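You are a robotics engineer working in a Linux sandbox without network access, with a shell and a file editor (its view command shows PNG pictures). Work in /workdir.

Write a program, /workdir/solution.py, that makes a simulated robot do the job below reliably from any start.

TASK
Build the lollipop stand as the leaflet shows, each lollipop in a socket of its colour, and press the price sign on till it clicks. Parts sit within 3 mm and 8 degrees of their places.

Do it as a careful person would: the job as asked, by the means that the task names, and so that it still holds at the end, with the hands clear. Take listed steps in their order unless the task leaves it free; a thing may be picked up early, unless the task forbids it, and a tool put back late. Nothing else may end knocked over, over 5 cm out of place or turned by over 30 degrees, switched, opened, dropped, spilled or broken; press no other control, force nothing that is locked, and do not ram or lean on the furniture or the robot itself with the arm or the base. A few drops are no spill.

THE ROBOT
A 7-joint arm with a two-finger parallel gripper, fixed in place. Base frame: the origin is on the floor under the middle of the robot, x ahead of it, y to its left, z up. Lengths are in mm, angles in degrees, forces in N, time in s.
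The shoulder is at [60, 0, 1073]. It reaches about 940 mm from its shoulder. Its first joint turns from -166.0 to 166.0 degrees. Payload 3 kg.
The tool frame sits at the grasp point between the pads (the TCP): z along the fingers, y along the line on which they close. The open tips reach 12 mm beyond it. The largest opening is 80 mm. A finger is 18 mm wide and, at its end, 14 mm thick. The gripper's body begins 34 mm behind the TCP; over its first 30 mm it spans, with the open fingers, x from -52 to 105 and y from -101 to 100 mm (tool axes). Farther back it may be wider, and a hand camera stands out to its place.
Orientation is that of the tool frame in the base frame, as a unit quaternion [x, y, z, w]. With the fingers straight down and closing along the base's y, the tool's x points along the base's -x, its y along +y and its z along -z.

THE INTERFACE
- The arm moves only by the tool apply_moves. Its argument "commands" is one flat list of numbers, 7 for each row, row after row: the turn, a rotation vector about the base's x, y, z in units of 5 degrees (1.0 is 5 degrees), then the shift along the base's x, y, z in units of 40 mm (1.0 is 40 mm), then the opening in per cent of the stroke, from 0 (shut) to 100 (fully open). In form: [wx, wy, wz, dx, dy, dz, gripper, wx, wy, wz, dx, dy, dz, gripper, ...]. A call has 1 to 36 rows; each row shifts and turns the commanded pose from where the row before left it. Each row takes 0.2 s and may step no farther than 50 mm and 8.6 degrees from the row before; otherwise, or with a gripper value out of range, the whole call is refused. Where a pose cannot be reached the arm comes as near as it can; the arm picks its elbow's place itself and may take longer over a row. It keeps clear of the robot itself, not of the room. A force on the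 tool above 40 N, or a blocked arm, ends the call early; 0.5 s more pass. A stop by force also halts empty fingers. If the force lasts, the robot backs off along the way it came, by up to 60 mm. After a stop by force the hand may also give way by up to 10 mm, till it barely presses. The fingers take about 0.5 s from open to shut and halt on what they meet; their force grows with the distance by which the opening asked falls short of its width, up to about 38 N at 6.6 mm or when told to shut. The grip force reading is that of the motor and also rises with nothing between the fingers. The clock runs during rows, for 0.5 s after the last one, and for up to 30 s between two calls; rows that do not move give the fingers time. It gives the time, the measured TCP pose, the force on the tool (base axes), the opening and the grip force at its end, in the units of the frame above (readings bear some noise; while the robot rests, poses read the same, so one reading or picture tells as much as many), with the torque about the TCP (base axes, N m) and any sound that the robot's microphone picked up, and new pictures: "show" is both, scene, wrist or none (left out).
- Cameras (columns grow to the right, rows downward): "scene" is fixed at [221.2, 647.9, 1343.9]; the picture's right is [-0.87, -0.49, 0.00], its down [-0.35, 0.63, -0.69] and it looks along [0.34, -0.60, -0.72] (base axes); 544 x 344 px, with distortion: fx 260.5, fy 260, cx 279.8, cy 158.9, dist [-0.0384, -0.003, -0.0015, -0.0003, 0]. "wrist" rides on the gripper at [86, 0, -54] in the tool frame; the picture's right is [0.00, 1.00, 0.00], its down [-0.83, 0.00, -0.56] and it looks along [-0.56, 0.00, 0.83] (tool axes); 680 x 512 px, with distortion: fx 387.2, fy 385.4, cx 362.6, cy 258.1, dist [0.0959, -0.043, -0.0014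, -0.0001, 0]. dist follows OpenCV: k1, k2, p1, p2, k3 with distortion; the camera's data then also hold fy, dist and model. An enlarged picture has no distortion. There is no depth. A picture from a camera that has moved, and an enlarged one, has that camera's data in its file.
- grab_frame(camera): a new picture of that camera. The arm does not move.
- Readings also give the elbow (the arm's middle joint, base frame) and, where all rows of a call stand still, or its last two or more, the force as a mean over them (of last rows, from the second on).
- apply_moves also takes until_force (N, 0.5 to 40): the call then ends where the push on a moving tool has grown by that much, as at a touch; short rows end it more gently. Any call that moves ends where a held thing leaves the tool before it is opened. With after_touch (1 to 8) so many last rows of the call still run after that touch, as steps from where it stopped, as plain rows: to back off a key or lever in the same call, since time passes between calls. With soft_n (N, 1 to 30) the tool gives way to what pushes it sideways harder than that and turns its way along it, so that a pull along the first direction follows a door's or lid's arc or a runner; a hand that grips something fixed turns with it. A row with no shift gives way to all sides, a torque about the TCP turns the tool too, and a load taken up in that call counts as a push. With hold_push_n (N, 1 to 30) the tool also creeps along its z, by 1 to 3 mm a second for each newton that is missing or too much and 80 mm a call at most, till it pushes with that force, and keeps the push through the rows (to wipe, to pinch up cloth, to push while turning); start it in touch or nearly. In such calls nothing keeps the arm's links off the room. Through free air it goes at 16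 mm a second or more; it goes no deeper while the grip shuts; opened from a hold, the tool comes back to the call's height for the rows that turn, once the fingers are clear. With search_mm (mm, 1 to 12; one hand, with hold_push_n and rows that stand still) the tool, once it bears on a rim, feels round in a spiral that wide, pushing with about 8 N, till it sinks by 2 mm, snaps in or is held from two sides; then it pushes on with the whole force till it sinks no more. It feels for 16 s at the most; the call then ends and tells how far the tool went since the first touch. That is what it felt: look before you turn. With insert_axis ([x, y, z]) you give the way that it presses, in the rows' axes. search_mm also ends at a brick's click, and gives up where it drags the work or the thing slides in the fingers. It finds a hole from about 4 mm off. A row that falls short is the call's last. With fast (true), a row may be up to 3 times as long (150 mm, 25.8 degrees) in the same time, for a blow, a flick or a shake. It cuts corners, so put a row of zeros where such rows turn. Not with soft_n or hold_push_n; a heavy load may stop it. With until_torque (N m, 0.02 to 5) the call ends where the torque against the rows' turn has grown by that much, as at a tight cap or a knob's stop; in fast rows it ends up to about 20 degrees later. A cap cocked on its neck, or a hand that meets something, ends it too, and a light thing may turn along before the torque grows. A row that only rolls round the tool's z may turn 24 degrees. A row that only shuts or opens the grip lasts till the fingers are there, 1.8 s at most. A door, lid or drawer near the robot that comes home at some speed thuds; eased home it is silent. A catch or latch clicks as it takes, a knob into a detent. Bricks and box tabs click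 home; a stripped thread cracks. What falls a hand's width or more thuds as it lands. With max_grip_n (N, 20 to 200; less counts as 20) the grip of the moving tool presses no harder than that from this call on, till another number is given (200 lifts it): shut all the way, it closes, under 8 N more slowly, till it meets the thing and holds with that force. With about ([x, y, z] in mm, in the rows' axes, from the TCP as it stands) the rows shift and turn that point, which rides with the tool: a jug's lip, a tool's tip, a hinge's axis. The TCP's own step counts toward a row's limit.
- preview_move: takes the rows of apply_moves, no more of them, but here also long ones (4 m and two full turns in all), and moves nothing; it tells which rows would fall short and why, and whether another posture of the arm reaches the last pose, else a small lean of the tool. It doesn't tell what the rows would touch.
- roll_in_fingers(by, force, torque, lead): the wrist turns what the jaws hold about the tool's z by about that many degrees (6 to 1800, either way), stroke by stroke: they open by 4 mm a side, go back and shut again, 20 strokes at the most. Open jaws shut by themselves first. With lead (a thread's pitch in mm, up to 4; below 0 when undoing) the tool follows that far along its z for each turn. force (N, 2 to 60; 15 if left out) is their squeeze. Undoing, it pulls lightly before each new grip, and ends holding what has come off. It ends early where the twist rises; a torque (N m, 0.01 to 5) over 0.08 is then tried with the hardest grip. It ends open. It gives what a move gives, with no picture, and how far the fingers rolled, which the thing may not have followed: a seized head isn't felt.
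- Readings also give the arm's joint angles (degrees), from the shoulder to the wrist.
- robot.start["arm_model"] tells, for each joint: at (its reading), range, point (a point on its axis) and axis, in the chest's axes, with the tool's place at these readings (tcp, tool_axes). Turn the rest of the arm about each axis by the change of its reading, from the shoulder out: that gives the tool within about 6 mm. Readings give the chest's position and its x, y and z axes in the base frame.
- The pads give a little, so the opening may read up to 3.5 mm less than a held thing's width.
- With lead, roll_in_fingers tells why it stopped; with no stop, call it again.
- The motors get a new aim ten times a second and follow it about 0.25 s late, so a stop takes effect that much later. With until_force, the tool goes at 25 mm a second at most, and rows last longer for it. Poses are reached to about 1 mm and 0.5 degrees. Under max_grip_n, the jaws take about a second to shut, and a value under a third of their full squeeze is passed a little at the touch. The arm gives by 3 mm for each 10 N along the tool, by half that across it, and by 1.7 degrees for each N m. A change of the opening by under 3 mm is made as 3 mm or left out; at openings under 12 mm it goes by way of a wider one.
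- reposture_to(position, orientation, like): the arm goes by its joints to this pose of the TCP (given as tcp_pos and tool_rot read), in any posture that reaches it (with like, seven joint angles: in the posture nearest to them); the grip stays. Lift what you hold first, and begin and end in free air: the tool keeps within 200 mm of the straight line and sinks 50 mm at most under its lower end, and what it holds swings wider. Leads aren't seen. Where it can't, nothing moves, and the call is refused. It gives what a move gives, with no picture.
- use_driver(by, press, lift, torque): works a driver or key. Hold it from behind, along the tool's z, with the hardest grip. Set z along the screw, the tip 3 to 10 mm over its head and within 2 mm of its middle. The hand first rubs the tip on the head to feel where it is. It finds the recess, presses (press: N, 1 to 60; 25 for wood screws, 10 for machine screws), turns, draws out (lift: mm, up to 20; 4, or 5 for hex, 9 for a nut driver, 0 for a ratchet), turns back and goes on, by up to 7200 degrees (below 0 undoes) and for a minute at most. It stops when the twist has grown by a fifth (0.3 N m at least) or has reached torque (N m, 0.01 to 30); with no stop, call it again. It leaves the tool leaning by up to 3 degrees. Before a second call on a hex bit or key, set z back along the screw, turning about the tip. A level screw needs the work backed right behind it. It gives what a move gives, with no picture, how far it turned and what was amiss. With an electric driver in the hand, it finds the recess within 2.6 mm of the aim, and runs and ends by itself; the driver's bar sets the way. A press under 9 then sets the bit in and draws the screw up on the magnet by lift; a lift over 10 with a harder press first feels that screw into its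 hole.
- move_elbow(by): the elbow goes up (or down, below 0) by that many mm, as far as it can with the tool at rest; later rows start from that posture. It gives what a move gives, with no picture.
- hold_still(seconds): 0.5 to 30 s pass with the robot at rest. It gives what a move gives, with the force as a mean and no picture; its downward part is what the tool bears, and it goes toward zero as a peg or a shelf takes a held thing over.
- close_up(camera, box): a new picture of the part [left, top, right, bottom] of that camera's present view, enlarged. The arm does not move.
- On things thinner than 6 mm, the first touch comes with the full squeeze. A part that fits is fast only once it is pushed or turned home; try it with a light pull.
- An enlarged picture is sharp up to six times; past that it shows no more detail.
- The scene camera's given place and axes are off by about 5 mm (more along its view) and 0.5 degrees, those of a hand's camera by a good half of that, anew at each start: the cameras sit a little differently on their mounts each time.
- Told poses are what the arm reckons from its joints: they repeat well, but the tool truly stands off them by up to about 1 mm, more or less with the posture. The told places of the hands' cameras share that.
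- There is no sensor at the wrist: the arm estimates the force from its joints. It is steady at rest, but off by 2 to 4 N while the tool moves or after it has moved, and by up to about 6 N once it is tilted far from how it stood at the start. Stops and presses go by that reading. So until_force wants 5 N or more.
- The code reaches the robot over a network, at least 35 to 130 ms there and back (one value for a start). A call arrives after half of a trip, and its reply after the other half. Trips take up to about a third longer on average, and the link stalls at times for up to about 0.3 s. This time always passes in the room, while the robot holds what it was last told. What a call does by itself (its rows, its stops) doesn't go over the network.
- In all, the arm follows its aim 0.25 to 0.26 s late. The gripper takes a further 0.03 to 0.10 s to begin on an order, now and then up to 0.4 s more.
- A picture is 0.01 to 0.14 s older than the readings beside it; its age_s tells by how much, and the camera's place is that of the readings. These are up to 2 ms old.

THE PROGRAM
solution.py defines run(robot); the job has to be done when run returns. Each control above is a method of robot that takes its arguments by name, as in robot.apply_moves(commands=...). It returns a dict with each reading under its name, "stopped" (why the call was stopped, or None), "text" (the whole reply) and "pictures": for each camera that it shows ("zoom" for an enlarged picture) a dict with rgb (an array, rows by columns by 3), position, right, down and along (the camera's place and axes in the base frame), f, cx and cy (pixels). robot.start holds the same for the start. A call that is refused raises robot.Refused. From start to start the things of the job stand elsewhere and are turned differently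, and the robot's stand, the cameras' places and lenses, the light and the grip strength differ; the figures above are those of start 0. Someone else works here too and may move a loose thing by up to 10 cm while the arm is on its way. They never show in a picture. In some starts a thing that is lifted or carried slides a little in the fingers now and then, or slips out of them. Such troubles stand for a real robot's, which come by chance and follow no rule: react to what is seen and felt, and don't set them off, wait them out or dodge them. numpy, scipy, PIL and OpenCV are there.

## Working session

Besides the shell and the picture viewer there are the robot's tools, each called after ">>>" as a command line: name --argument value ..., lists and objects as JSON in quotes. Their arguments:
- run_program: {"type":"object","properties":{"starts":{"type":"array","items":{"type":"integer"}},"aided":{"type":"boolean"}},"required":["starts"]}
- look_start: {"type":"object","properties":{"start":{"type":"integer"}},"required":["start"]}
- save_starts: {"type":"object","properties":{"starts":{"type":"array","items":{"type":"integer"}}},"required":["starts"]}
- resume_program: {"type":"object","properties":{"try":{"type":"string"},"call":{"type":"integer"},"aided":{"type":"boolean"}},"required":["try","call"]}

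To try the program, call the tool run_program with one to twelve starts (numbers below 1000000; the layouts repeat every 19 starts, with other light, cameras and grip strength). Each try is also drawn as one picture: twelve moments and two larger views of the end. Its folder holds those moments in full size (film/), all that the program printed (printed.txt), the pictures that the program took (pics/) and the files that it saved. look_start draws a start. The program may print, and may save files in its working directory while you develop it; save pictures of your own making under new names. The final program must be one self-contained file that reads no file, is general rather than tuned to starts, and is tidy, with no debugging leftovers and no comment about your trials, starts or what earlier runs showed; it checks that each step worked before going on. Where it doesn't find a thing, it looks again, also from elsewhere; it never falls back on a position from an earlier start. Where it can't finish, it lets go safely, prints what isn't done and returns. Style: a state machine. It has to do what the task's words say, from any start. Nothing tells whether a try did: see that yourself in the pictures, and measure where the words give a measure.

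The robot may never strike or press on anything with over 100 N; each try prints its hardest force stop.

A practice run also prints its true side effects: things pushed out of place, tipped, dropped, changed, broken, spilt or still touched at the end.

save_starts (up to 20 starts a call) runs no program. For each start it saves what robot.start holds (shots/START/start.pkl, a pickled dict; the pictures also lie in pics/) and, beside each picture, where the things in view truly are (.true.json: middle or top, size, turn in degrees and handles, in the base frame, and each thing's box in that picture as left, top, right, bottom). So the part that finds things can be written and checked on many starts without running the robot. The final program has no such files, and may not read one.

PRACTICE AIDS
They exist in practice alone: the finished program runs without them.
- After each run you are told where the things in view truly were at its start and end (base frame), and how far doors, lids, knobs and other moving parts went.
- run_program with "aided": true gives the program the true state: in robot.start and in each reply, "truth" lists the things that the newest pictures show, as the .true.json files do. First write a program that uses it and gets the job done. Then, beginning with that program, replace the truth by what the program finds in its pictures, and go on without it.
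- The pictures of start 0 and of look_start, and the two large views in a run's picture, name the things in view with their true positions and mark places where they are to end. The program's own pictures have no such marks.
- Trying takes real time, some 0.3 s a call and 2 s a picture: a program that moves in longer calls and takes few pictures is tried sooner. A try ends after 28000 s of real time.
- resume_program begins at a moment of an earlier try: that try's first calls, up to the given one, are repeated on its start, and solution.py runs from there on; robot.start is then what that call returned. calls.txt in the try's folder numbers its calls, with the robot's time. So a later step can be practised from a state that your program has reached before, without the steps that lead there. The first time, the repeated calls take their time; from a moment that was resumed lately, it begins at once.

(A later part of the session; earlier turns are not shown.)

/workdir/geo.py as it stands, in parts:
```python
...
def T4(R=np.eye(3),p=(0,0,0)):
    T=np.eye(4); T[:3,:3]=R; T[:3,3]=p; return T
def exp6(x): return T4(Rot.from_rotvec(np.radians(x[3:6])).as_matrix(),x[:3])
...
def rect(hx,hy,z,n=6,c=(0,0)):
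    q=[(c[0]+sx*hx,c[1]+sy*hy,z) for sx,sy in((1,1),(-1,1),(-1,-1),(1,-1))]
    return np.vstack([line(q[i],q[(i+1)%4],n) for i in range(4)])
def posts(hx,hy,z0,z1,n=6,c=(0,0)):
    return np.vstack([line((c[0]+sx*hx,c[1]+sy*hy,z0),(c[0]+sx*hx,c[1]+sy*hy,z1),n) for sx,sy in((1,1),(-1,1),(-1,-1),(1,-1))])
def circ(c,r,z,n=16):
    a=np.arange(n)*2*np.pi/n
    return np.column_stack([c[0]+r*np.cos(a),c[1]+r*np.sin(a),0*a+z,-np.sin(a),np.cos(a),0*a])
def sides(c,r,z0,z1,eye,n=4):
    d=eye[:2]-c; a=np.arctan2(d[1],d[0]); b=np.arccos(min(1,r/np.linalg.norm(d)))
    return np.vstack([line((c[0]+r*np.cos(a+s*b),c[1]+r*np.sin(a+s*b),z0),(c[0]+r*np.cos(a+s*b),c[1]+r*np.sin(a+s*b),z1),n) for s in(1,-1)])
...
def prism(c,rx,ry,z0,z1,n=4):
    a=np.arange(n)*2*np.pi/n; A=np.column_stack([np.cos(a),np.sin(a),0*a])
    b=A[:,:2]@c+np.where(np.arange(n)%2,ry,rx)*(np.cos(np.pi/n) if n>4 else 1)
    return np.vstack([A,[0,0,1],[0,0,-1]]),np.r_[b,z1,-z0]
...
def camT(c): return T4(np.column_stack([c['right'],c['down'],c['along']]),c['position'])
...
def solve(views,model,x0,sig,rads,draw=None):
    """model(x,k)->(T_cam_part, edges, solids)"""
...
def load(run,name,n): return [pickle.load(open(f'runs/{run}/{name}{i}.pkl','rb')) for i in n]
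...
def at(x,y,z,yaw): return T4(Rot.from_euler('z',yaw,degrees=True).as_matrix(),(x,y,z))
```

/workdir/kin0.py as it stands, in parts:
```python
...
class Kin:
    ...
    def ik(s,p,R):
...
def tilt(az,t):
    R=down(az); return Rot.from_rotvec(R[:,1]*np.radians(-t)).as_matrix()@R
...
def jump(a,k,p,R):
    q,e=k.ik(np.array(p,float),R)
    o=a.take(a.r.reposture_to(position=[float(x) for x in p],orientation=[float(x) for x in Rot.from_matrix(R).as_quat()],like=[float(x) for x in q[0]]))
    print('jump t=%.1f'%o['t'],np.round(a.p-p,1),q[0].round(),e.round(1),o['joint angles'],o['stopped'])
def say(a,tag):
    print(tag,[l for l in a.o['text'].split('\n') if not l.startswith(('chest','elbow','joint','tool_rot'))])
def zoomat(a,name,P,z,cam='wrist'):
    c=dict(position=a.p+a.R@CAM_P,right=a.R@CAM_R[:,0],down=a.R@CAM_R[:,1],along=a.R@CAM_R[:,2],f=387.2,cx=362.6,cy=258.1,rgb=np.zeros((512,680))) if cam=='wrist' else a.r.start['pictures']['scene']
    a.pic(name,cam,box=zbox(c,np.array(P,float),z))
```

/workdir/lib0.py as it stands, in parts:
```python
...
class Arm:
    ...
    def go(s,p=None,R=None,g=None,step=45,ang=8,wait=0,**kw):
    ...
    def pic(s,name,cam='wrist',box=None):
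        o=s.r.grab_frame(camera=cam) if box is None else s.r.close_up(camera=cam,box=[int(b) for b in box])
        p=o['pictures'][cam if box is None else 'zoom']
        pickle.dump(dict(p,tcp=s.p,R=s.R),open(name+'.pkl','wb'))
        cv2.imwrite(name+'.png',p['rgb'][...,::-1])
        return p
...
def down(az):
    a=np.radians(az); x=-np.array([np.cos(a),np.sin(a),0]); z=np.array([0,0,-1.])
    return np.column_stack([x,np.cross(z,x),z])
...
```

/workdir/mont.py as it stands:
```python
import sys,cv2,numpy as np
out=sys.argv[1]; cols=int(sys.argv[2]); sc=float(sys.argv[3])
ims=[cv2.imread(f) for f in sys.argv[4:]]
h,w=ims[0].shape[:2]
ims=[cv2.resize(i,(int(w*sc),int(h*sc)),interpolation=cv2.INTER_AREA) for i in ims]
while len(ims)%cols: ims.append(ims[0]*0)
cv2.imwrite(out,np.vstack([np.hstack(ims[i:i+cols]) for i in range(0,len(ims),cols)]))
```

```bash
cd /workdir; R=runs/008_start2; cut -c1-230 $R/printed.txt | sed -n '7,52p' | sed 's/the commanded pose now.*//' ; python3 mont.py tmp/a.png 4 0.65 $R/{L_l,L_h,L_d,L_e,lol_a,lol_b,lol_c,lol_d,sp_a,sp_b,S_l,S_h}.png
```

```text
go t=11.2 [770.1 157.9 771.5] err [ 0.8 -0.8  0. ] 0.35 F [-1.4, -1.3, -2.2] w 14.2  [15 50 -3 99 -8  6 16]
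go t=13.7 [768.4 159.  988.9] err [-0.9  0.3 -1.1] 0.24 F [1.5, 1.4, -2.7] w 14.2  [ 15  26  -2 104  -6  26  13]
go t=16.3 [574.8 287.7 998. ] err [-0.   1.   1.5] 0.38 F [-0.6, -0.6, -1.1] w 14.2  [ 11   5  18 134  10  17 -20]
hover ['t: 16.3', 'tcp_pos: [574.8, 287.7, 998.0]', 'ft_force: [-0.6, -0.6, -1.1]', 'mean force: [-1.14, -0.38, -1.15]', 'wrist_torque: [-0.08, -0.07, 0.0]', 'gripper_width: 14.2', 'grasp_force: 29.1']
go t=17.4 [575.4 286.  971.5] err [ 0.6 -0.7  0. ] 0.24 F [-1.0, 0.4, -0.7] w 14.2  [ 11   8  18 135  11  14 -22]
go t=19.7 [574.7 286.9 935.6] err [-0.1  0.2 -0.9] 0.35 F [-2.7, -1.2, 1.0] w 14.2  [ 12  12  18 135  10   8 -21]
in ['t: 19.7', 'tcp_pos: [574.7, 286.9, 935.6]', 'ft_force: [-2.7, -1.2, 1.0]', 'wrist_torque: [-0.06, -0.18, -0.05]', 'gripper_width: 14.2', 'grasp_force: 29.2']
go t=27.3 [575.2 286.8 781.1] err [ 0.4  0.1 10.6] 0.30 F [-0.4, -0.4, 0.8] w 14.2 stopped in row 34: the force on the tool changed by as much as was asked; 
down ['t: 27.3', 'tcp_pos: [575.2, 286.8, 781.1]', 'ft_force: [-0.4, -0.4, 0.8]', 'wrist_torque: [-0.12, -0.1, -0.11]', 'gripper_width: 14.2', 'grasp_force: 29.4', "stopped in row 34: the force on the tool changed by as much as wa
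go t=28.4 [575.2 286.9 781.3] err [0.  0.1 0.2] 0.50 F [-2.2, -0.1, -0.3] w 28.1  [ 17  36  12 130   6 -10 -21]
open ['t: 28.4', 'tcp_pos: [575.2, 286.9, 781.3]', 'ft_force: [-2.2, -0.1, -0.3]', 'mean force: [-1.67, -0.2, -0.03]', 'wrist_torque: [-0.09, -0.31, -0.06]', 'gripper_width: 28.1', 'grasp_force: 0.0']
go t=29.3 [564.5 278.6 807.6] err [-1.  -0.2 -0.9] 0.13 F [0.0, -0.6, 0.7] w 28.1  [ 15  30  14 135   6  -8 -21]
go t=31.8 [ 564.9  278.9 1049.7] err [ 0.4  0.3 -0.3] 0.23 F [-2.0, -1.1, 0.6] w 28.1  [  7  -3  22 134  13  25 -22]
jump t=34.0 [ 0.2  0.1 -0.2] [ 53.   6.   0. 114.  -0.  60.   3.] [0.] [51.8, 5.9, 1.2, 114.4, -0.1, 59.6, 3.1] None
go t=35.5 [407.5 460.4 871.1] err [ 0.5  0.4 -0.4] 0.15 F [0.3, 0.7, -1.3] w 44.1  [ 54  22  -1 122   1  37   2]
go t=37.0 [406.5 459.6 821.6] err [-0.5 -0.4  0.1] 0.13 F [-0.1, -0.2, 0.9] w 44.1  [ 54  28  -1 121   1  31   2]
go t=38.0 [407.8 459.9 821.6] err [ 0.8 -0.1  0.1] 0.19 F [-0.1, -1.4, 1.0] w 44.1  [ 54  28  -1 121   1  31   2]
go t=39.0 [407.7 459.9 821.5] err [-0.1  0.  -0.1] 0.15 F [0.0, -1.5, 1.0] w 24.6  [ 54  28  -1 121   1  31   2]
lolli ['t: 39.0', 'tcp_pos: [407.7, 459.9, 821.5]', 'ft_force: [0.0, -1.5, 1.0]', 'mean force: [-0.1, -1.43, 1.01]', 'wrist_torque: [0.03, -0.02, -0.02]', 'gripper_width: 24.6', 'grasp_force: 29.5']
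go t=40.6 [406.8 460.  861. ] err [-0.2  0.  -0.5] 0.17 F [-1.8, -0.8, -0.7] w 24.6  [ 54  23   0 122   0  36   3]
go t=42.0 [407.2 459.7 951.9] err [ 0.2 -0.3  0.4] 0.37 F [-0.4, -0.5, -0.8] w 24.6  [ 53  13   0 120   0  46   3]
go t=44.4 [558.8 339.3 919.3] err [ 0.5  0.  -0.7] 0.12 F [-1.2, -0.1, 0.0] w 24.6  [ 45  21 -11 115   6  45  36]
go t=45.6 [557.8 339.3 866.4] err [-0.5  0.   0.4] 0.23 F [0.6, 0.9, 0.1] w 24.6  [ 46  26 -12 116   8  39  34]
go t=48.7 [557.8 339.9 841.5] err [-0.5  0.6 11.5] 0.23 F [0.3, -0.3, 1.1] w 24.6 stopped in row 11: the force on the tool changed by as much as was asked; 
insert ['t: 48.7', 'tcp_pos: [557.8, 339.9, 841.5]', 'ft_force: [0.3, -0.3, 1.1]', 'wrist_torque: [-0.11, -0.09, 0.03]', 'gripper_width: 24.6', 'grasp_force: 29.1', "stopped in row 11: the force on the tool changed by as much as w
go t=49.8 [557.8 339.8 841.5] err [ 0.  -0.1  0. ] 0.67 F [-0.9, 0.0, -0.4] w 39.7  [ 45  29 -11 116  10  36  33]
go t=51.4 [ 558.   339.9 1050.3] err [0.2 0.1 0.3] 0.17 F [0.8, -0.5, 0.1] w 39.7  [ 46  11 -13 108   2  61  38]
jump t=53.8 [-0.1  1.1 -0.3] [20. 29.  0. 81.  0. 70. 23.] [0.] [20.3, 28.8, 0.1, 81.2, -0.1, 70.0, 23.4] None
go t=56.1 [717.9 242.4 838.5] err [-0.1 -0.6  0.5] 0.12 F [0.3, -0.8, 1.0] w 55.7  [20 43  0 90  0 47 23]
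go t=57.5 [718.2 242.7 788. ] err [ 0.2 -0.3  0. ] 0.02 F [-0.2, 0.3, -0.6] w 55.7  [20 49  0 88  0 43 23]
go t=58.5 [717.9 242.6 788.1] err [-0.1 -0.4  0.1] 0.12 F [-0.4, 0.5, -0.5] w 55.7  [20 49  0 88  0 43 23]
go t=59.6 [717.9 242.6 788.1] err [0. 0. 0.] 0.00 F [-0.3, 0.4, -0.7] w 27.3  [20 49  0 88  0 43 23]
spacer ['t: 59.6', 'tcp_pos: [717.9, 242.6, 788.1]', 'ft_force: [-0.3, 0.4, -0.7]', 'mean force: [-0.49, 0.44, -0.61]', 'wrist_torque: [-0.06, -0.07, 0.06]', 'gripper_width: 27.3', 'grasp_force: 28.7']
go t=61.4 [ 717.4  243.  1010.3] err [-0.6  0.   0.3] 0.12 F [0.0, 0.8, -1.2] w 27.3  [20 30  0 85  0 65 23]
go t=62.7 [ 630.5  333.4 1003.4] err [0.5 0.4 0.4] 0.12 F [-1.1, -0.9, -0.7] w 27.3  [28 23  3 97 -1 60 36]
go t=63.7 [ 630.2  333.  1002.9] err [ 0.2  0.  -0.1] 0.12 F [0.8, 0.5, -0.8] w 27.3  [28 23  3 97 -1 60 36]
go t=68.6 [629.7 332.7 911.4] err [-0.3 -0.3 11.4] 0.12 F [-1.4, 1.4, 1.3] w 27.3 stopped in row 21: the force on the tool changed by as much as was asked; 
spacer down ['t: 68.6', 'tcp_pos: [629.7, 332.7, 911.4]', 'ft_force: [-1.4, 1.4, 1.3]', 'wrist_torque: [-0.25, -0.14, 0.0]', 'gripper_width: 27.3', 'grasp_force: 29.7', "stopped in row 21: the force on the tool changed by as much 
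go t=69.6 [629.7 332.7 911.4] err [0. 0. 0.] 0.00 F [-1.1, 1.8, 0.6] w 48.1  [ 28  30   3 101  -2  49  36]
released ['t: 69.6', 'tcp_pos: [629.7, 332.7, 911.4]', 'ft_force: [-1.1, 1.8, 0.6]', 'mean force: [-1.18, 1.59, 0.8]', 'wrist_torque: [-0.26, -0.13, 0.01]', 'gripper_width: 48.1', 'grasp_force: 0.1']
go t=70.8 [ 629.2  332.9 1011.2] err [-0.5  0.2 -0.2] 0.00 F [-1.0, -0.4, -0.2] w 48.1  [28 22  3 97 -1 61 36]
up ['t: 70.8', 'tcp_pos: [629.2, 332.9, 1011.2]', 'ft_force: [-1.0, -0.4, -0.2]', 'wrist_torque: [-0.02, -0.22, -0.11]', 'gripper_width: 48.1', 'grasp_force: 0.0']
jump t=74.2 [ 0.2 -0.4  0.6] [ -8.   8.   0. 117.  38.  38. -74.] [0.] [-8.5, 8.4, 0.7, 117.5, 37.7, 37.9, -74.0] None
go t=76.0 [695.4 -50.4 821.9] err [-0.1  0.5  0.4] 0.15 F [-1.7, -0.2, 0.9] w 36.2  [ -14   34   11  116   61   18 -102]
go t=77.6 [695.3 -51.2 760.9] err [-0.2 -0.3 -0.6] 0.24 F [-2.2, -0.2, 1.0] w 36.2  [ -17   42   15  111   66   14 -110]
go t=78.6 [695.5 -50.8 761.2] err [ 0.   0.1 -0.3] 0.36 F [-1.1, -0.1, 0.0] w 36.2  [ -17   42   14  111   65   14 -109]
```

View /workdir/tmp/a.png

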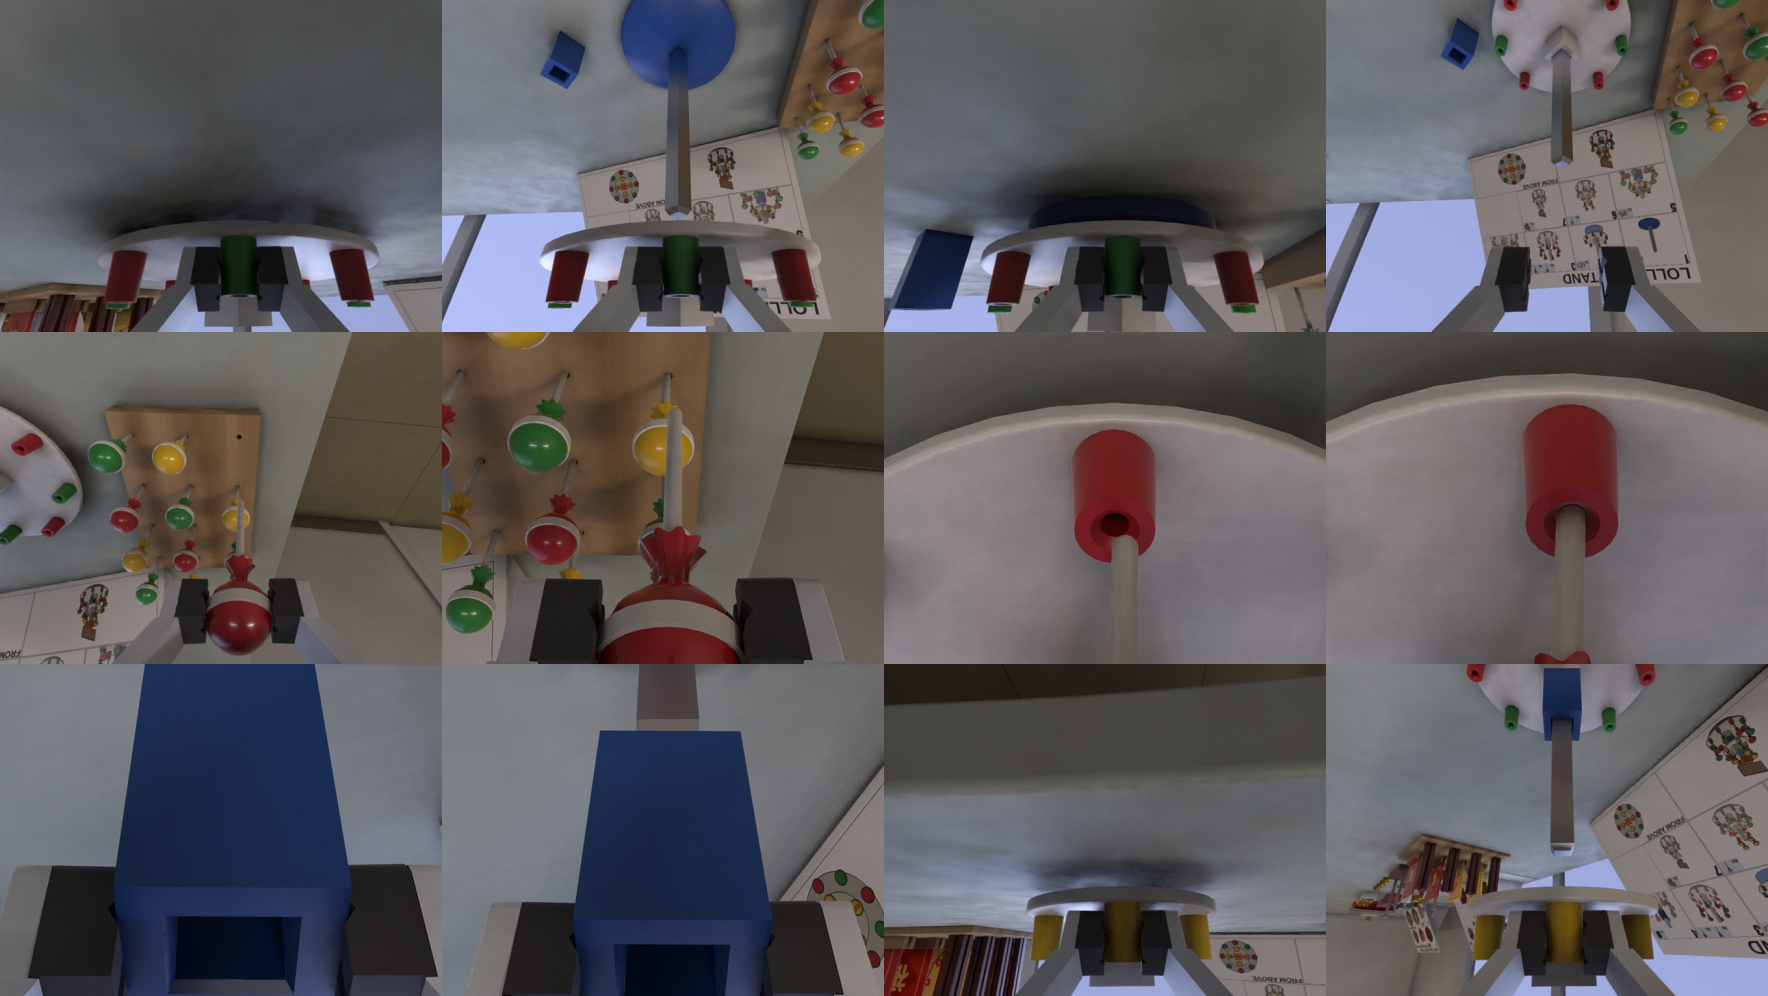

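```bash
cd /workdir; cat lib0.py kin0.py > solution.py; cat >> solution.py <<'E'
def run(robot):
    a=Arm(robot); k=Kin(robot.start)
    F=np.array([630,333,740.]); fy=-5
    R=down(-5)
    jump(a,k,F+300*Z,R); a.go(F+190*Z,R,g=50,step=20); a.go(F+190*Z,R,wait=1); a.go(g=0); say(a,'foot'); a.go(F+200*Z,R,step=5,wait=2); say(a,'lifted')
    a.pic('foot_l')
    F=F+[-40,-70,0]
    a.go(F+200*Z,R,step=15); a.go(F+185*Z,R,step=3,until_force=6); say(a,'down'); a.go(g=50); a.go(F+300*Z,R)
    u=np.array([-0.970,0.033,-0.24]); w=np.array([-.035,-.999,0]); n=np.cross(u,w); O=np.array([411.7,306.6,762.5])
    S=np.column_stack([w,n,u]); g=O+18*u+4*n
    R=tilt(-2,33)
    jump(a,k,[g[0],g[1],1000],R); a.go(g-50*R[:,2],R,g=60); a.pic('s_a'); a.go(g,R,step=10,until_force=8); a.go(g,R,wait=1); a.go(g=0); say(a,'grip')
    a.go([g[0],g[1],1020],R,wait=1); a.pic('s_b')
    for yaw in (-5,85,175,265):
        S2=Rot.from_euler('z',yaw,degrees=True).as_matrix(); R2=S2@S.T@R; p2=F+205*Z+S2@[0,4,18]
        print(yaw,R2[:,2].round(2),[x.round() for x in k.ik(p2,R2)],[x.round() for x in k.ik(p2+50*Z,R2)])
    S2=Rot.from_euler('z',175,degrees=True).as_matrix(); R2=S2@S.T@R; p2=F+205*Z+S2@[0,4,18]
    jump(a,k,p2+80*Z,R2); a.go(p2+20*Z,R2,step=20); a.go(p2+20*Z,R2,wait=1); a.pic('s_c'); zoomat(a,'s_cs',F+230*Z,4,'scene')
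    a.go(p2-12*Z,R2,step=3,until_force=6); say(a,'set'); zoomat(a,'s_ds',F+230*Z,4,'scene')
    a.go(g=55); say(a,'open'); a.go(a.p-50*R2[:,2],R2); a.go(a.p+100*Z,R2); zoomat(a,'s_es',F+230*Z,4,'scene')
    R=down(85)
    jump(a,k,F+350*Z,R); a.pic('s_f'); a.go(F+262*Z,R,g=40,step=15); a.go(g=0); say(a,'plate'); a.pic('s_g')
    for f in (8,15,22,30):
        a.go(a.p-20*Z,R,step=2,until_force=f); say(a,'press%d'%f)
        if 'click' in a.o['text']: break
    print(a.o.keys())
    zoomat(a,'s_hs',F+230*Z,4,'scene')
    a.go(g=40); a.go(F+350*Z,R); a.pic('s_i')
E
```

```text
(no output)
```

>>> run_program --starts '[2]'

```text
start 2: the program ran to its end; ended at 56 s after 42 calls; force stops 1, the hardest at 57 N; side effects: none; picture: runs/009_start2/film.png
truly, at the start (base frame, mm): lollipop stand foot middle [630.0, 333.0, 843.0], turned -5.0 degrees; large socket wheel middle [841.0, 165.0, 757.0], turned -130.0 degrees; square spacer middle [718.0, 243.0, 762.0], turned 177.0 degrees; small socket wheel middle [725.0, -27.0, 757.0], turned 129.0 degrees; strawberry lollipop middle [522.0, 514.0, 790.0], turned 139.0 degrees; apple lollipop middle [484.0, 392.0, 790.0], turned 139.0 degrees; strawberry lollipop middle [521.0, 592.0, 790.0], turned 139.0 degrees; apple lollipop middle [484.0, 470.0, 790.0], turned 139.0 degrees; strawberry lollipop middle [407.0, 460.0, 790.0], turned 139.0 degrees; apple lollipop middle [598.0, 524.0, 790.0], turned 139.0 degrees; strawberry lollipop middle [524.0, 438.0, 790.0], turned 139.0 degrees; apple lollipop middle [483.0, 550.0, 790.0], turned 139.0 degrees; mango lollipop middle [444.0, 427.0, 790.0], turned 139.0 degrees; mango lollipop middle [560.0, 557.0, 790.0], turned 139.0 degrees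; mango lollipop middle [445.0, 504.0, 790.0], turned 139.0 degrees; mango lollipop middle [562.0, 480.0, 790.0], turned 139.0 degrees
truly, at the end (base frame, mm): lollipop stand foot middle [590.0, 263.0, 843.0], turned -5.0 degrees; large socket wheel middle [841.0, 165.0, 757.0], turned -130.0 degrees; square spacer middle [718.0, 243.0, 762.0], turned 177.0 degrees; small socket wheel middle [725.0, -27.0, 757.0], turned 129.0 degrees; strawberry lollipop middle [522.0, 514.0, 790.0], turned 139.0 degrees; apple lollipop middle [484.0, 392.0, 790.0], turned 139.0 degrees; strawberry lollipop middle [521.0, 592.0, 790.0], turned 139.0 degrees; apple lollipop middle [484.0, 470.0, 790.0], turned 139.0 degrees; strawberry lollipop middle [407.0, 460.0, 790.0], turned 139.0 degrees; apple lollipop middle [598.0, 524.0, 790.0], turned 139.0 degrees; strawberry lollipop middle [524.0, 438.0, 790.0], turned 139.0 degrees; apple lollipop middle [483.0, 550.0, 790.0], turned 139.0 degrees; mango lollipop middle [444.0, 427.0, 790.0], turned 139.0 degrees; mango lollipop middle [560.0, 557.0, 790.0], turned 139.0 degrees; mango lollipop middle [445.0, 504.0, 790.0], turned 139.0 degrees; mango lollipop middle [562.0, 480.0, 790.0], turned 139.0 degrees
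 the force on the tool changed by as much as was asked; the commanded pose now lies on the row's line, as far along as the tool got"]
go t=48.9 [ 588.5  265.7 1023.8] err [-0.2  0.1 19.9] 0.26 F [-1.1, 0.1, 1.4] w 0.0 stopped in row 6: the force on the tool changed by as much as was asked; the commanded pose now lies on the row's line, as far along as the tool got [ 23  10   4 113  -1  57 -58]
press15 ['t: 48.9', 'tcp_pos: [588.5, 265.7, 1023.8]', 'ft_force: [-1.1, 0.1, 1.4]', 'wrist_torque: [-0.1, -0.04, 0.01]', 'gripper_width: 0.0', 'grasp_force: 22.2', 'stops so far: 1, the hardest at 57 N', "stopped in row 6: the force on the tool changed by as much as was asked; the commanded pose now lies on the row's line, as far along as the tool got"]
go t=51.0 [ 589.6  265.7 1024. ] err [ 1.1  0.  20.2] 0.42 F [-1.3, -1.3, 0.2] w 0.0 stopped in row 7: the force on the tool changed by as much as was asked; the commanded pose now lies on the row's line, as far along as the tool got [ 23  10   4 113   0  57 -58]
press22 ['t: 51.0', 'tcp_pos: [589.6, 265.7, 1024.0]', 'ft_force: [-1.3, -1.3, 0.2]', 'wrist_torque: [0.02, -0.23, -0.12]', 'gripper_width: 0.0', 'grasp_force: 22.6', 'stops so far: 1, the hardest at 57 N', "stopped in row 7: the force on the tool changed by as much as was asked; the commanded pose now lies on the row's line, as far along as the tool got"]
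go t=53.5 [ 589.4  265.8 1024. ] err [-0.2  0.1 20. ] 0.13 F [-2.8, -2.2, 3.7] w 0.0 stopped in row 10: the force on the tool changed by as much as was asked; the commanded pose now lies on the row's line, as far along as the tool got [ 23  10   4 113  -1  57 -58]
press30 ['t: 53.5', 'tcp_pos: [589.4, 265.8, 1024.0]', 'ft_force: [-2.8, -2.2, 3.7]', 'wrist_torque: [0.08, -0.08, -0.09]', 'gripper_width: 0.0', 'grasp_force: 22.6', 'stops so far: 1, the hardest at 57 N', "stopped in row 10: the force on the tool changed by as much as was asked; the commanded pose now lies on the row's line, as far along as the tool got"]
dict_keys(['stopped', 'text', 't', 'tcp_pos', 'tool_rot', 'ft_force', 'wrist_torque', 'gripper_width', 'grasp_force', 'joint angles', 'elbow', "joints allow a turn about the tool's z of", 'chest position', 'chest axes', 'stops so far', 'stopped in row 10', 'pictures'])
go t=54.6 [ 589.9  265.8 1024. ] err [0.5 0.  0. ] 0.00 F [1.0, 0.4, 2.1] w 31.9  [ 23  10   4 113  -1  57 -58]
go t=55.6 [ 589.6  262.7 1089.5] err [-0.4 -0.3 -0.5] 0.13 F [1.0, 0.1, -0.3] w 31.9  [ 23   7   4 107  -1  66 -58]
```

```bash
cd /workdir; R=runs/009_start2; cut -c1-260 $R/printed.txt | sed -n '5,38p' | sed 's/the commanded pose now.*//' ; python3 mont.py tmp/a.png 4 0.6 $R/{s_a,s_b,s_c,s_cs,s_ds,s_es,s_f,s_g}.png
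```

```text
foot ['t: 6.2', 'tcp_pos: [630.0, 332.8, 929.3]', 'ft_force: [-1.1, -3.1, 0.7]', 'mean force: [-1.27, -2.02, 0.89]', 'wrist_torque: [0.13, 0.08, 0.02]', 'gripper_width: 13.9', 'grasp_force: 29.1']
go t=8.0 [629.6 334.  939.9] err [-0.4  1.  -0.1] 0.32 F [0.9, 0.7, -14.6] w 13.9  [ 30  27   0 100   0  52  36]
lifted ['t: 8.0', 'tcp_pos: [629.6, 334.0, 939.9]', 'ft_force: [0.9, 0.7, -14.6]', 'mean force: [0.2, -0.04, -15.31]', 'wrist_torque: [-0.11, 0.07, -0.06]', 'gripper_width: 13.9', 'grasp_force: 29.3']
go t=9.9 [590.5 262.8 939.8] err [ 0.5 -0.2 -0.2] 0.22 F [-1.1, -0.3, -16.1] w 13.9  [ 27  17  -1 117   0  46  31]
go t=11.8 [589.8 262.8 929.8] err [-0.2 -0.2  4.8] 0.22 F [1.0, 0.4, -13.9] w 13.9 stopped in row 5: the force on the tool changed by as much as was asked; 
down ['t: 11.8', 'tcp_pos: [589.8, 262.8, 929.8]', 'ft_force: [1.0, 0.4, -13.9]', 'wrist_torque: [-0.09, 0.06, 0.06]', 'gripper_width: 13.9', 'grasp_force: 29.2', "stopped in row 5: the force on the tool changed by as much as was asked; 
go t=12.8 [590.1 262.9 930.2] err [0.3 0.1 0.4] 0.00 F [1.0, -0.2, -0.7] w 40.0  [ 27  18  -1 117   0  45  31]
go t=14.0 [ 589.4  262.8 1039.8] err [-0.6 -0.2 -0.2] 0.32 F [-0.5, 1.2, -0.2] w 40.0  [ 27   9  -1 112   0  59  32]
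jump t=16.2 [-0.3  0.3 -0.3] [ 46. -16.   0. 153. -53.  30.  91.] [0.] [43.3, -16.3, 2.3, 153.4, -52.8, 29.8, 91.4] None
go t=19.5 [366.8 307.3 804.5] err [ 0.7 -0.9  0.5] 0.45 F [-0.2, -1.0, 0.7] w 48.1  [-62 -39 119 157 -16 -12  86]
go t=22.2 [392.5 308.  761.9] err [-0.8  0.8 -0.2] 0.16 F [-0.4, -0.5, 0.7] w 48.1  [-73 -48 128 151 -16 -18  87]
go t=23.2 [393.6 307.1 761.9] err [ 0.3 -0.1 -0.2] 0.27 F [-0.9, -1.0, 0.7] w 48.1  [-74 -48 128 151 -16 -18  87]
go t=24.7 [393.4 306.9 761.8] err [-0.2 -0.2 -0.1] 0.58 F [-1.3, -1.2, 1.2] w 31.9  [-73 -48 127 151 -16 -18  87]
grip ['t: 24.7', 'tcp_pos: [393.4, 306.9, 761.8]', 'ft_force: [-1.3, -1.2, 1.2]', 'mean force: [-1.01, -1.13, 0.77]', 'wrist_torque: [-0.2, -0.11, 0.22]', 'gripper_width: 31.9', 'grasp_force: 29.0']
go t=26.7 [ 393.4  307.6 1019.5] err [ 0.1  0.4 -0.5] 0.33 F [0.4, 0.0, -0.9] w 31.9  [ -1 -29  50 156  -9  22  59]
-5 [-0.08 -0.94 -0.33] [array([[ 42.,  48.,   0.,  73., -45., 115., -40.]]), array([0.])] [array([[ 43.,  44.,   0.,  73., -46., 118., -43.]]), array([0.])]
85 [ 0.94 -0.08 -0.33] [array([[  34.,   10.,    0.,  135., -125.,   46.,  -30.]]), array([0.])] [array([[  33.,    4.,    0.,  135., -121.,   43.,  -37.]]), array([0.])]
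175 [ 0.08  0.94 -0.33] [array([[ 11.,  17.,   0., 126.,  91.,  65.,  40.]]), array([0.])] [array([[ 11.,  11.,   0., 127.,  88.,  65.,  45.]]), array([0.])]
265 [-0.94  0.08 -0.33] [array([[ 15.,  79.,   0.,  17.,  37., 148.,  40.]]), array([10.])] [array([[ 15.,  76.,   0.,  15.,  41., 151.,  44.]]), array([13.])]
jump t=30.4 [ 0.2 -0.   0.2] [ 11.   8.   0. 127.  87.  65.  49.] [0.] [9.7, 7.8, 1.5, 126.6, 86.9, 65.2, 49.2] None
go t=31.8 [589.5 258.7 981.8] err [-0.2 -0.3 -1.2] 0.34 F [-4.1, -0.9, 0.0] w 31.9  [ 10  14   2 126  90  64  42]
go t=32.8 [589.2 258.8 983.8] err [-0.5 -0.2  0.8] 0.21 F [-3.9, -1.1, -0.6] w 31.9  [  9  14   2 126  90  65  42]
go t=35.9 [589.5 258.7 950.8] err [-0.2 -0.3 -0.2] 0.14 F [-4.6, -1.9, -0.4] w 31.9  [  9  18   2 126  91  65  38]
set ['t: 35.9', 'tcp_pos: [589.5, 258.7, 950.8]', 'ft_force: [-4.6, -1.9, -0.4]', 'wrist_torque: [0.01, -0.32, -0.53]', 'gripper_width: 31.9', 'grasp_force: 29.4']
go t=36.8 [589.  259.8 950.5] err [-0.5  1.1 -0.3] 0.49 F [-3.3, -0.9, -1.0] w 44.1  [  9  18   2 126  91  65  38]
open ['t: 36.8', 'tcp_pos: [589.0, 259.8, 950.5]', 'ft_force: [-3.3, -0.9, -1.0]', 'mean force: [-3.77, -1.15, -0.29]', 'wrist_torque: [0.09, -0.29, -0.5]', 'gripper_width: 44.1', 'grasp_force: 0.0']
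go t=37.8 [584.7 212.1 967.1] err [-0.2 -0.7  0.2] 0.21 F [-3.0, -1.7, 1.1] w 44.1  [  6  15   0 128  86  69  40]
go t=39.0 [ 585.8  212.1 1066.6] err [ 1.1  0.  -0.5] 0.34 F [-3.3, -3.1, 1.2] w 44.1  [  6   4   0 128  82  70  52]
jump t=42.5 [ 0.5  0.2 -0.5] [ 26.   7.   0. 107.  -0.  66. -59.] [0.] [23.7, 6.9, 2.9, 107.0, -0.6, 66.1, -58.3] None
go t=44.5 [ 590.1  262.9 1023.9] err [ 0.1 -0.1 21.9] 0.67 F [-7.5, -2.8, 38.9] w 31.9  [ 23  10   3 113   0  57 -59]
go t=45.3 [ 588.4  265.8 1026.9] err [-1.7  2.9  3. ] 0.67 F [-0.6, 0.2, 0.4] w 29.9 stopped in row 1: the force on the tool passed its limit at 57 N (the readings are from after the stop); the commanded pose is now the measured one [ 23  10   4 112   0  58 -5
plate ['t: 45.3', 'tcp_pos: [588.4, 265.8, 1026.9]', 'ft_force: [-0.6, 0.2, 0.4]', 'mean force: [-7.8, -2.79, 39.66]', 'wrist_torque: [-0.11, -0.06, 0.04]', 'gripper_width: 29.9', 'grasp_force: 0.1', 'stops so far: 1, the hardest at 57 N', 'stopped in row 1: t
go t=47.1 [ 588.7  265.6 1023.9] err [ 0.3 -0.2 17. ] 0.52 F [-0.2, 1.4, -0.5] w 0.0 stopped in row 5: the force on the tool changed by as much as was asked; 
press8 ['t: 47.1', 'tcp_pos: [588.7, 265.6, 1023.9]', 'ft_force: [-0.2, 1.4, -0.5]', 'wrist_torque: [-0.27, 0.03, 0.02]', 'gripper_width: 0.0', 'grasp_force: 22.9', 'stops so far: 1, the hardest at 57 N', "stopped in row 5: the force on the tool changed by as 
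```

View /workdir/tmp/a.png

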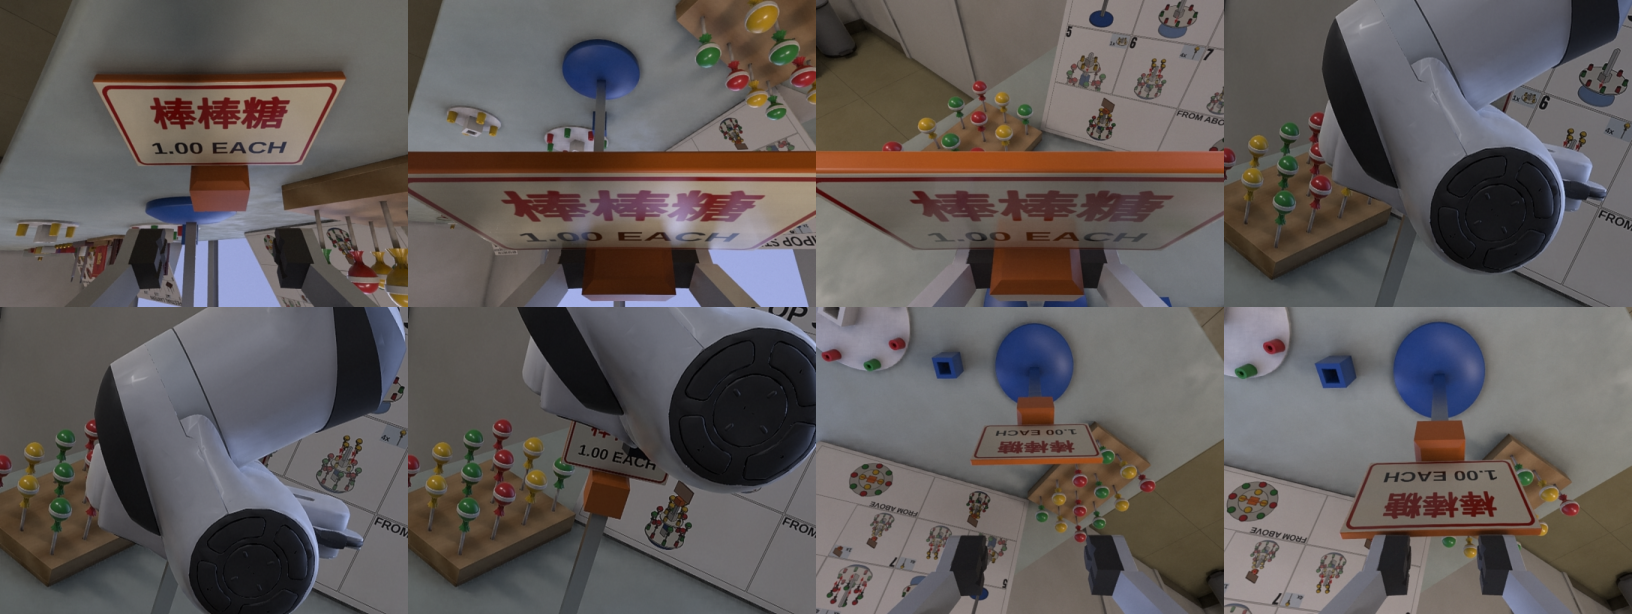

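```bash
cd /workdir; sed -n '26,32p' runs/009_start2/calls.txt; cat lib0.py kin0.py > solution.py; cat >> solution.py <<'E'
def run(robot):
    a=Arm(robot); F=np.array([590,263,740.]); R=down(85)
    a.go(g=10); a.go(F+310*Z,R,step=10,until_force=6)
    for f in (6,10,15,20,25,30):
        a.go(F+270*Z,R,step=2,until_force=f); print(f,{k:v for k,v in a.o.items() if k not in('text','chest axes','chest position','elbow','joint angles','stopped','pictures') and not k.startswith('stopped')})
        print([l for l in a.o['text'].split('\n') if 'click' in l or 'sound' in l])
    a.go(F+350*Z,R)
E
```

```text
26 36.8 s apply_moves
27 37.8 s apply_moves
28 39.0 s apply_moves
29 39.1 s close_up
30 42.5 s reposture_to
31 42.6 s grab_frame
32 44.5 s apply_moves
```

>>> resume_program --try "009_start2" --call 31

```text
start 2: the program ran to its end; ended at 61 s after 9 calls; force stops 0; side effects: none; picture: runs/010_start2/film.png
truly, at the start (base frame, mm): lollipop stand foot middle [630.0, 333.0, 843.0], turned -5.0 degrees; large socket wheel middle [841.0, 165.0, 757.0], turned -130.0 degrees; square spacer middle [718.0, 243.0, 762.0], turned 177.0 degrees; small socket wheel middle [725.0, -27.0, 757.0], turned 129.0 degrees; strawberry lollipop middle [522.0, 514.0, 790.0], turned 139.0 degrees; apple lollipop middle [484.0, 392.0, 790.0], turned 139.0 degrees; strawberry lollipop middle [521.0, 592.0, 790.0], turned 139.0 degrees; apple lollipop middle [484.0, 470.0, 790.0], turned 139.0 degrees; strawberry lollipop middle [407.0, 460.0, 790.0], turned 139.0 degrees; apple lollipop middle [598.0, 524.0, 790.0], turned 139.0 degrees; strawberry lollipop middle [524.0, 438.0, 790.0], turned 139.0 degrees; apple lollipop middle [483.0, 550.0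, 790.0], turned 139.0 degrees; mango lollipop middle [444.0, 427.0, 790.0], turned 139.0 degrees; mango lollipop middle [560.0, 557.0, 790.0], turned 139.0 degrees; mango lollipop middle [445.0, 504.0, 790.0], turned 139.0 degrees; mango lollipop middle [562.0, 480.0, 790.0], turned 139.0 degrees
truly, at the end (base frame, mm): lollipop stand foot middle [590.0, 263.0, 843.0], turned -5.0 degrees; large socket wheel middle [841.0, 165.0, 757.0], turned -130.0 degrees; square spacer middle [718.0, 243.0, 762.0], turned 177.0 degrees; small socket wheel middle [725.0, -27.0, 757.0], turned 129.0 degrees; strawberry lollipop middle [522.0, 514.0, 790.0], turned 139.0 degrees; apple lollipop middle [484.0, 392.0, 790.0], turned 139.0 degrees; strawberry lollipop middle [521.0, 592.0, 790.0], turned 139.0 degrees; apple lollipop middle [484.0, 470.0, 790.0], turned 139.0 degrees; strawberry lollipop middle [407.0, 460.0, 790.0], turned 139.0 degrees; apple lollipop middle [598.0, 524.0, 790.0], turned 139.0 degrees; strawberry lollipop middle [524.0, 438.0, 790.0], turned 139.0 degrees; apple lollipop middle [483.0, 550.0, 790.0], turned 139.0 degrees; mango lollipop middle [444.0, 427.0, 790.0], turned 139.0 degrees; mango lollipop middle [560.0, 557.0, 790.0], turned 139.0 degrees; mango lollipop middle [445.0, 504.0, 790.0], turned 139.0 degrees; mango lollipop middle [562.0, 480.0, 790.0], turned 139.0 degrees
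ed; the commanded pose now lies on the row's line, as far along as the tool got [ 23  10   3 113   0  57 -58]
10 {'t': 51.4, 'tcp_pos': [589.7, 263.3, 1025.1], 'tool_rot': [-0.676, 0.737, 0.002, 0.001], 'ft_force': [-0.2, 1.4, 0.5], 'wrist_torque': [-0.24, -0.11, -0.14], 'gripper_width': 8.1, 'grasp_force': 0.0, "joints allow a turn about the tool's z of": [180.0, -150.0]}
[]
go t=53.3 [ 589.1  263.5 1024. ] err [-0.9  0.5 14. ] 0.26 F [0.7, 0.0, 0.2] w 8.1 stopped in row 6: the force on the tool changed by as much as was asked; the commanded pose now lies on the row's line, as far along as the tool got [ 23  10   3 113  -1  57 -58]
15 {'t': 53.3, 'tcp_pos': [589.1, 263.5, 1024.0], 'tool_rot': [-0.676, 0.737, -0.002, -0.001], 'ft_force': [0.7, 0.0, 0.2], 'wrist_torque': [-0.14, 0.12, -0.06], 'gripper_width': 8.1, 'grasp_force': 0.2, "joints allow a turn about the tool's z of": [180.0, -150.0], 'heard': 'snap'}
[]
go t=55.5 [ 589.5  263.2 1024. ] err [-0.5  0.2 14. ] 0.26 F [-0.9, -0.1, 1.6] w 8.1 stopped in row 8: the force on the tool changed by as much as was asked; the commanded pose now lies on the row's line, as far along as the tool got [ 23  10   3 113  -1  57 -58]
20 {'t': 55.5, 'tcp_pos': [589.5, 263.2, 1024.0], 'tool_rot': [-0.676, 0.737, -0.002, -0.001], 'ft_force': [-0.9, -0.1, 1.6], 'wrist_torque': [-0.08, -0.07, -0.07], 'gripper_width': 8.1, 'grasp_force': 0.1, "joints allow a turn about the tool's z of": [180.0, -150.0]}
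[]
go t=58.0 [ 590.1  262.8 1024. ] err [ 0.1 -0.2 14. ] 0.55 F [-2.1, -0.5, 1.9] w 8.1 stopped in row 8: the force on the tool changed by as much as was asked; the commanded pose now lies on the row's line, as far along as the tool got [ 23  10   4 113   0  57 -58]
25 {'t': 58.0, 'tcp_pos': [590.1, 262.8, 1024.0], 'tool_rot': [-0.674, 0.739, 0.003, 0.003], 'ft_force': [-2.1, -0.5, 1.9], 'wrist_torque': [0.02, -0.19, -0.02], 'gripper_width': 8.1, 'grasp_force': 0.1, "joints allow a turn about the tool's z of": [180.0, -150.0]}
[]
go t=60.2 [ 589.9  262.8 1023.9] err [-0.1 -0.2 13.9] 0.44 F [-5.0, -2.7, 27.2] w 8.1  [ 23  10   4 113  -1  57 -58]
30 {'t': 60.2, 'tcp_pos': [589.9, 262.8, 1023.9], 'tool_rot': [-0.674, 0.739, 0.0, 0.003], 'ft_force': [-5.0, -2.7, 27.2], 'wrist_torque': [-0.01, 0.14, -0.01], 'gripper_width': 8.1, 'grasp_force': 0.0, "joints allow a turn about the tool's z of": [180.0, -150.0]}
[]
go t=61.2 [ 589.1  263.1 1075. ] err [ -0.9   0.1 -15. ] 0.83 F [-0.9, 1.4, -0.4] w 8.1  [ 23   8   4 108  -1  65 -58]
```

```bash
cd /workdir; cat > m4.py <<'E'
from geo import *
def wheel(n,r,R):
    def f(eye):
        E=[rect(14,14,35),rect(8.4,8.4,35,4),posts(14,14,5,35)]
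        S=[prism((0,0),r,r,0,5,16),prism((0,0),14,14,0,35)]
        for i in range(n):
            c=R*np.array([np.cos(i*2*np.pi/n),np.sin(i*2*np.pi/n)])
            E+=[circ(c,6.5,25),circ(c,7.5,5),sides(c,7,13,17,eye,2),circ(c,3.9,25,12)]
            S.append(prism(c,6.7,6.7,0,25,16))
        return np.vstack(E),S
    return f
def spacer(eye): return np.vstack([rect(14,14,45,10),rect(14,14,0,10),posts(14,14,0,45,10),rect(8.4,8.4,45,8)]),[prism((0,0),14,14,0,45)]
def foot(eye): return np.vstack([rect(4.8,4.8,205,8),rect(7,7,201,8),posts(7,7,22,201,40),circ((0,0),62,0,50)]),[prism((0,0),7,7,0,201),prism((0,0),62,62,0,9.6,16)]
r='006_start2'
V=[(v,0) for v in load(r,'large',range(4))]+[(v,1) for v in load(r,'small',range(5))]+[(v,2) for v in load(r,'spacer',range(3))]+[(v,3) for v in load(r,'top',range(5))+load(r,'base',range(3))]
shapes=[wheel(8,82,72),wheel(4,48,38),spacer,foot]; P0=[(841,165,-130),(725,-27,129),(718,243,177),(630,333,-5)]
def model(x,k):
    v,o=V[k]; d=x[6+3*o:9+3*o]+P0[o]
    T=np.linalg.inv(camT(v)@exp6(x[:6])@exp6(x[19+6*k:25+6*k]))@at(d[0],d[1],740+x[18],d[2])
    return (T,)+shapes[o](np.linalg.inv(T)[:3,3])
n=len(V)
x0=np.zeros(19+6*n); x0[:6]=[-1,-5,-1,0,0,0]
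import geo
x,sd=solve([v for v,o in V],model,x0,np.r_[[5]*3,[.5]*3,[1]*12,.01,np.tile([.4]*3+[.05]*3,n)],(2,2,1.5,1,.7,.5,.3,.3))
np.set_printoptions(suppress=True,precision=2)
print(x[:19]); print(sd[:6]); print(x[19:].reshape(-1,6))
he=x[:6]; np.save('tmp/he2.npy',he)
for g,nm in((80,'fing100_a'),(80,'fing100_b')):
    c=pickle.load(open(f'runs/{r}/{nm}.pkl','rb')); T=np.linalg.inv(T4(c['R'],c['tcp']))@camT(c); print(T.round(3))
E
time python3 m4.py; grep '^W' runs/006_start2/printed.txt
```

```text
inl [(0.26, 0.586), (0.39, 0.442), (0.43, 0.422), (0.31, 0.618), (0.24, 0.243), (0.2, 0.299), (0.22, 0.278), (0.15, 0.293), (0.28, 0.266), (0.76, 0.04), (0.18, 0.161), (0.48, 0.079), (0.9, 0.038), (0.83, 0.019), (0.78, 0.025), (0.39, 0.126), (0.4, 0.1), (0.92, 0.033), (0.87, 0.047), (0.93, 0.073)]
[-2.14 -5.5  -0.62 -0.42  0.17 -0.08  0.65  0.03  0.04  0.51 -0.17  0.18
 -0.05 -0.33 -0.09 -0.33  0.03  0.39  0.  ]
[0.27 0.22 0.17 0.04 0.05 0.06]
[[ 0.19  0.02  0.21 -0.    0.01 -0.  ]
 [ 0.23  0.13 -0.24 -0.03  0.01 -0.01]
 [-0.19  0.04 -0.34 -0.03 -0.02 -0.  ]
 [-0.09 -0.6  -0.05  0.04 -0.01  0.  ]
 [-0.03 -0.16  0.31  0.   -0.   -0.  ]
 [ 0.35 -0.12  0.11  0.    0.03  0.01]
 [-0.22 -0.41  0.06  0.02 -0.02 -0.  ]
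 [ 0.38 -0.24 -0.16  0.01  0.03 -0.  ]
 [-0.14 -0.31 -0.05  0.01 -0.01 -0.  ]
 [ 0.03  1.39 -0.8  -0.02 -0.04 -0.  ]
 [-0.12 -0.89  0.38  0.05 -0.   -0.01]
 [-0.25 -0.59 -0.06  0.04 -0.01 -0.  ]
 [ 0.29  0.83 -0.13 -0.03  0.   -0.01]
 [-0.17  0.91 -0.18 -0.05 -0.03 -0.02]
 [ 0.46  0.99  0.1  -0.05  0.06  0.02]
 [-0.04 -0.33  0.81 -0.02  0.05  0.02]
 [ 0.03 -1.06  0.08  0.07  0.01  0.01]
 [ 0.02 -0.04 -0.01  0.   -0.   -0.  ]
 [-0.44  0.28  0.01 -0.02 -0.03  0.01]
 [-0.29  0.16 -0.07 -0.01 -0.02  0.01]]
[[ -0.    -0.83  -0.56  86.66]
 [  1.    -0.     0.     0.5 ]
 [ -0.    -0.56   0.83 -54.46]
 [  0.     0.     0.     1.  ]]
[[ -0.    -0.83  -0.56  86.66]
 [  1.    -0.    -0.     0.5 ]
 [ -0.    -0.56   0.83 -54.46]
 [  0.     0.     0.     1.  ]]
W 100 80.0
W 60 48.1
W 25 20.0
real	0m21.052s
user	0m33.794s
sys	0m0.204s
```

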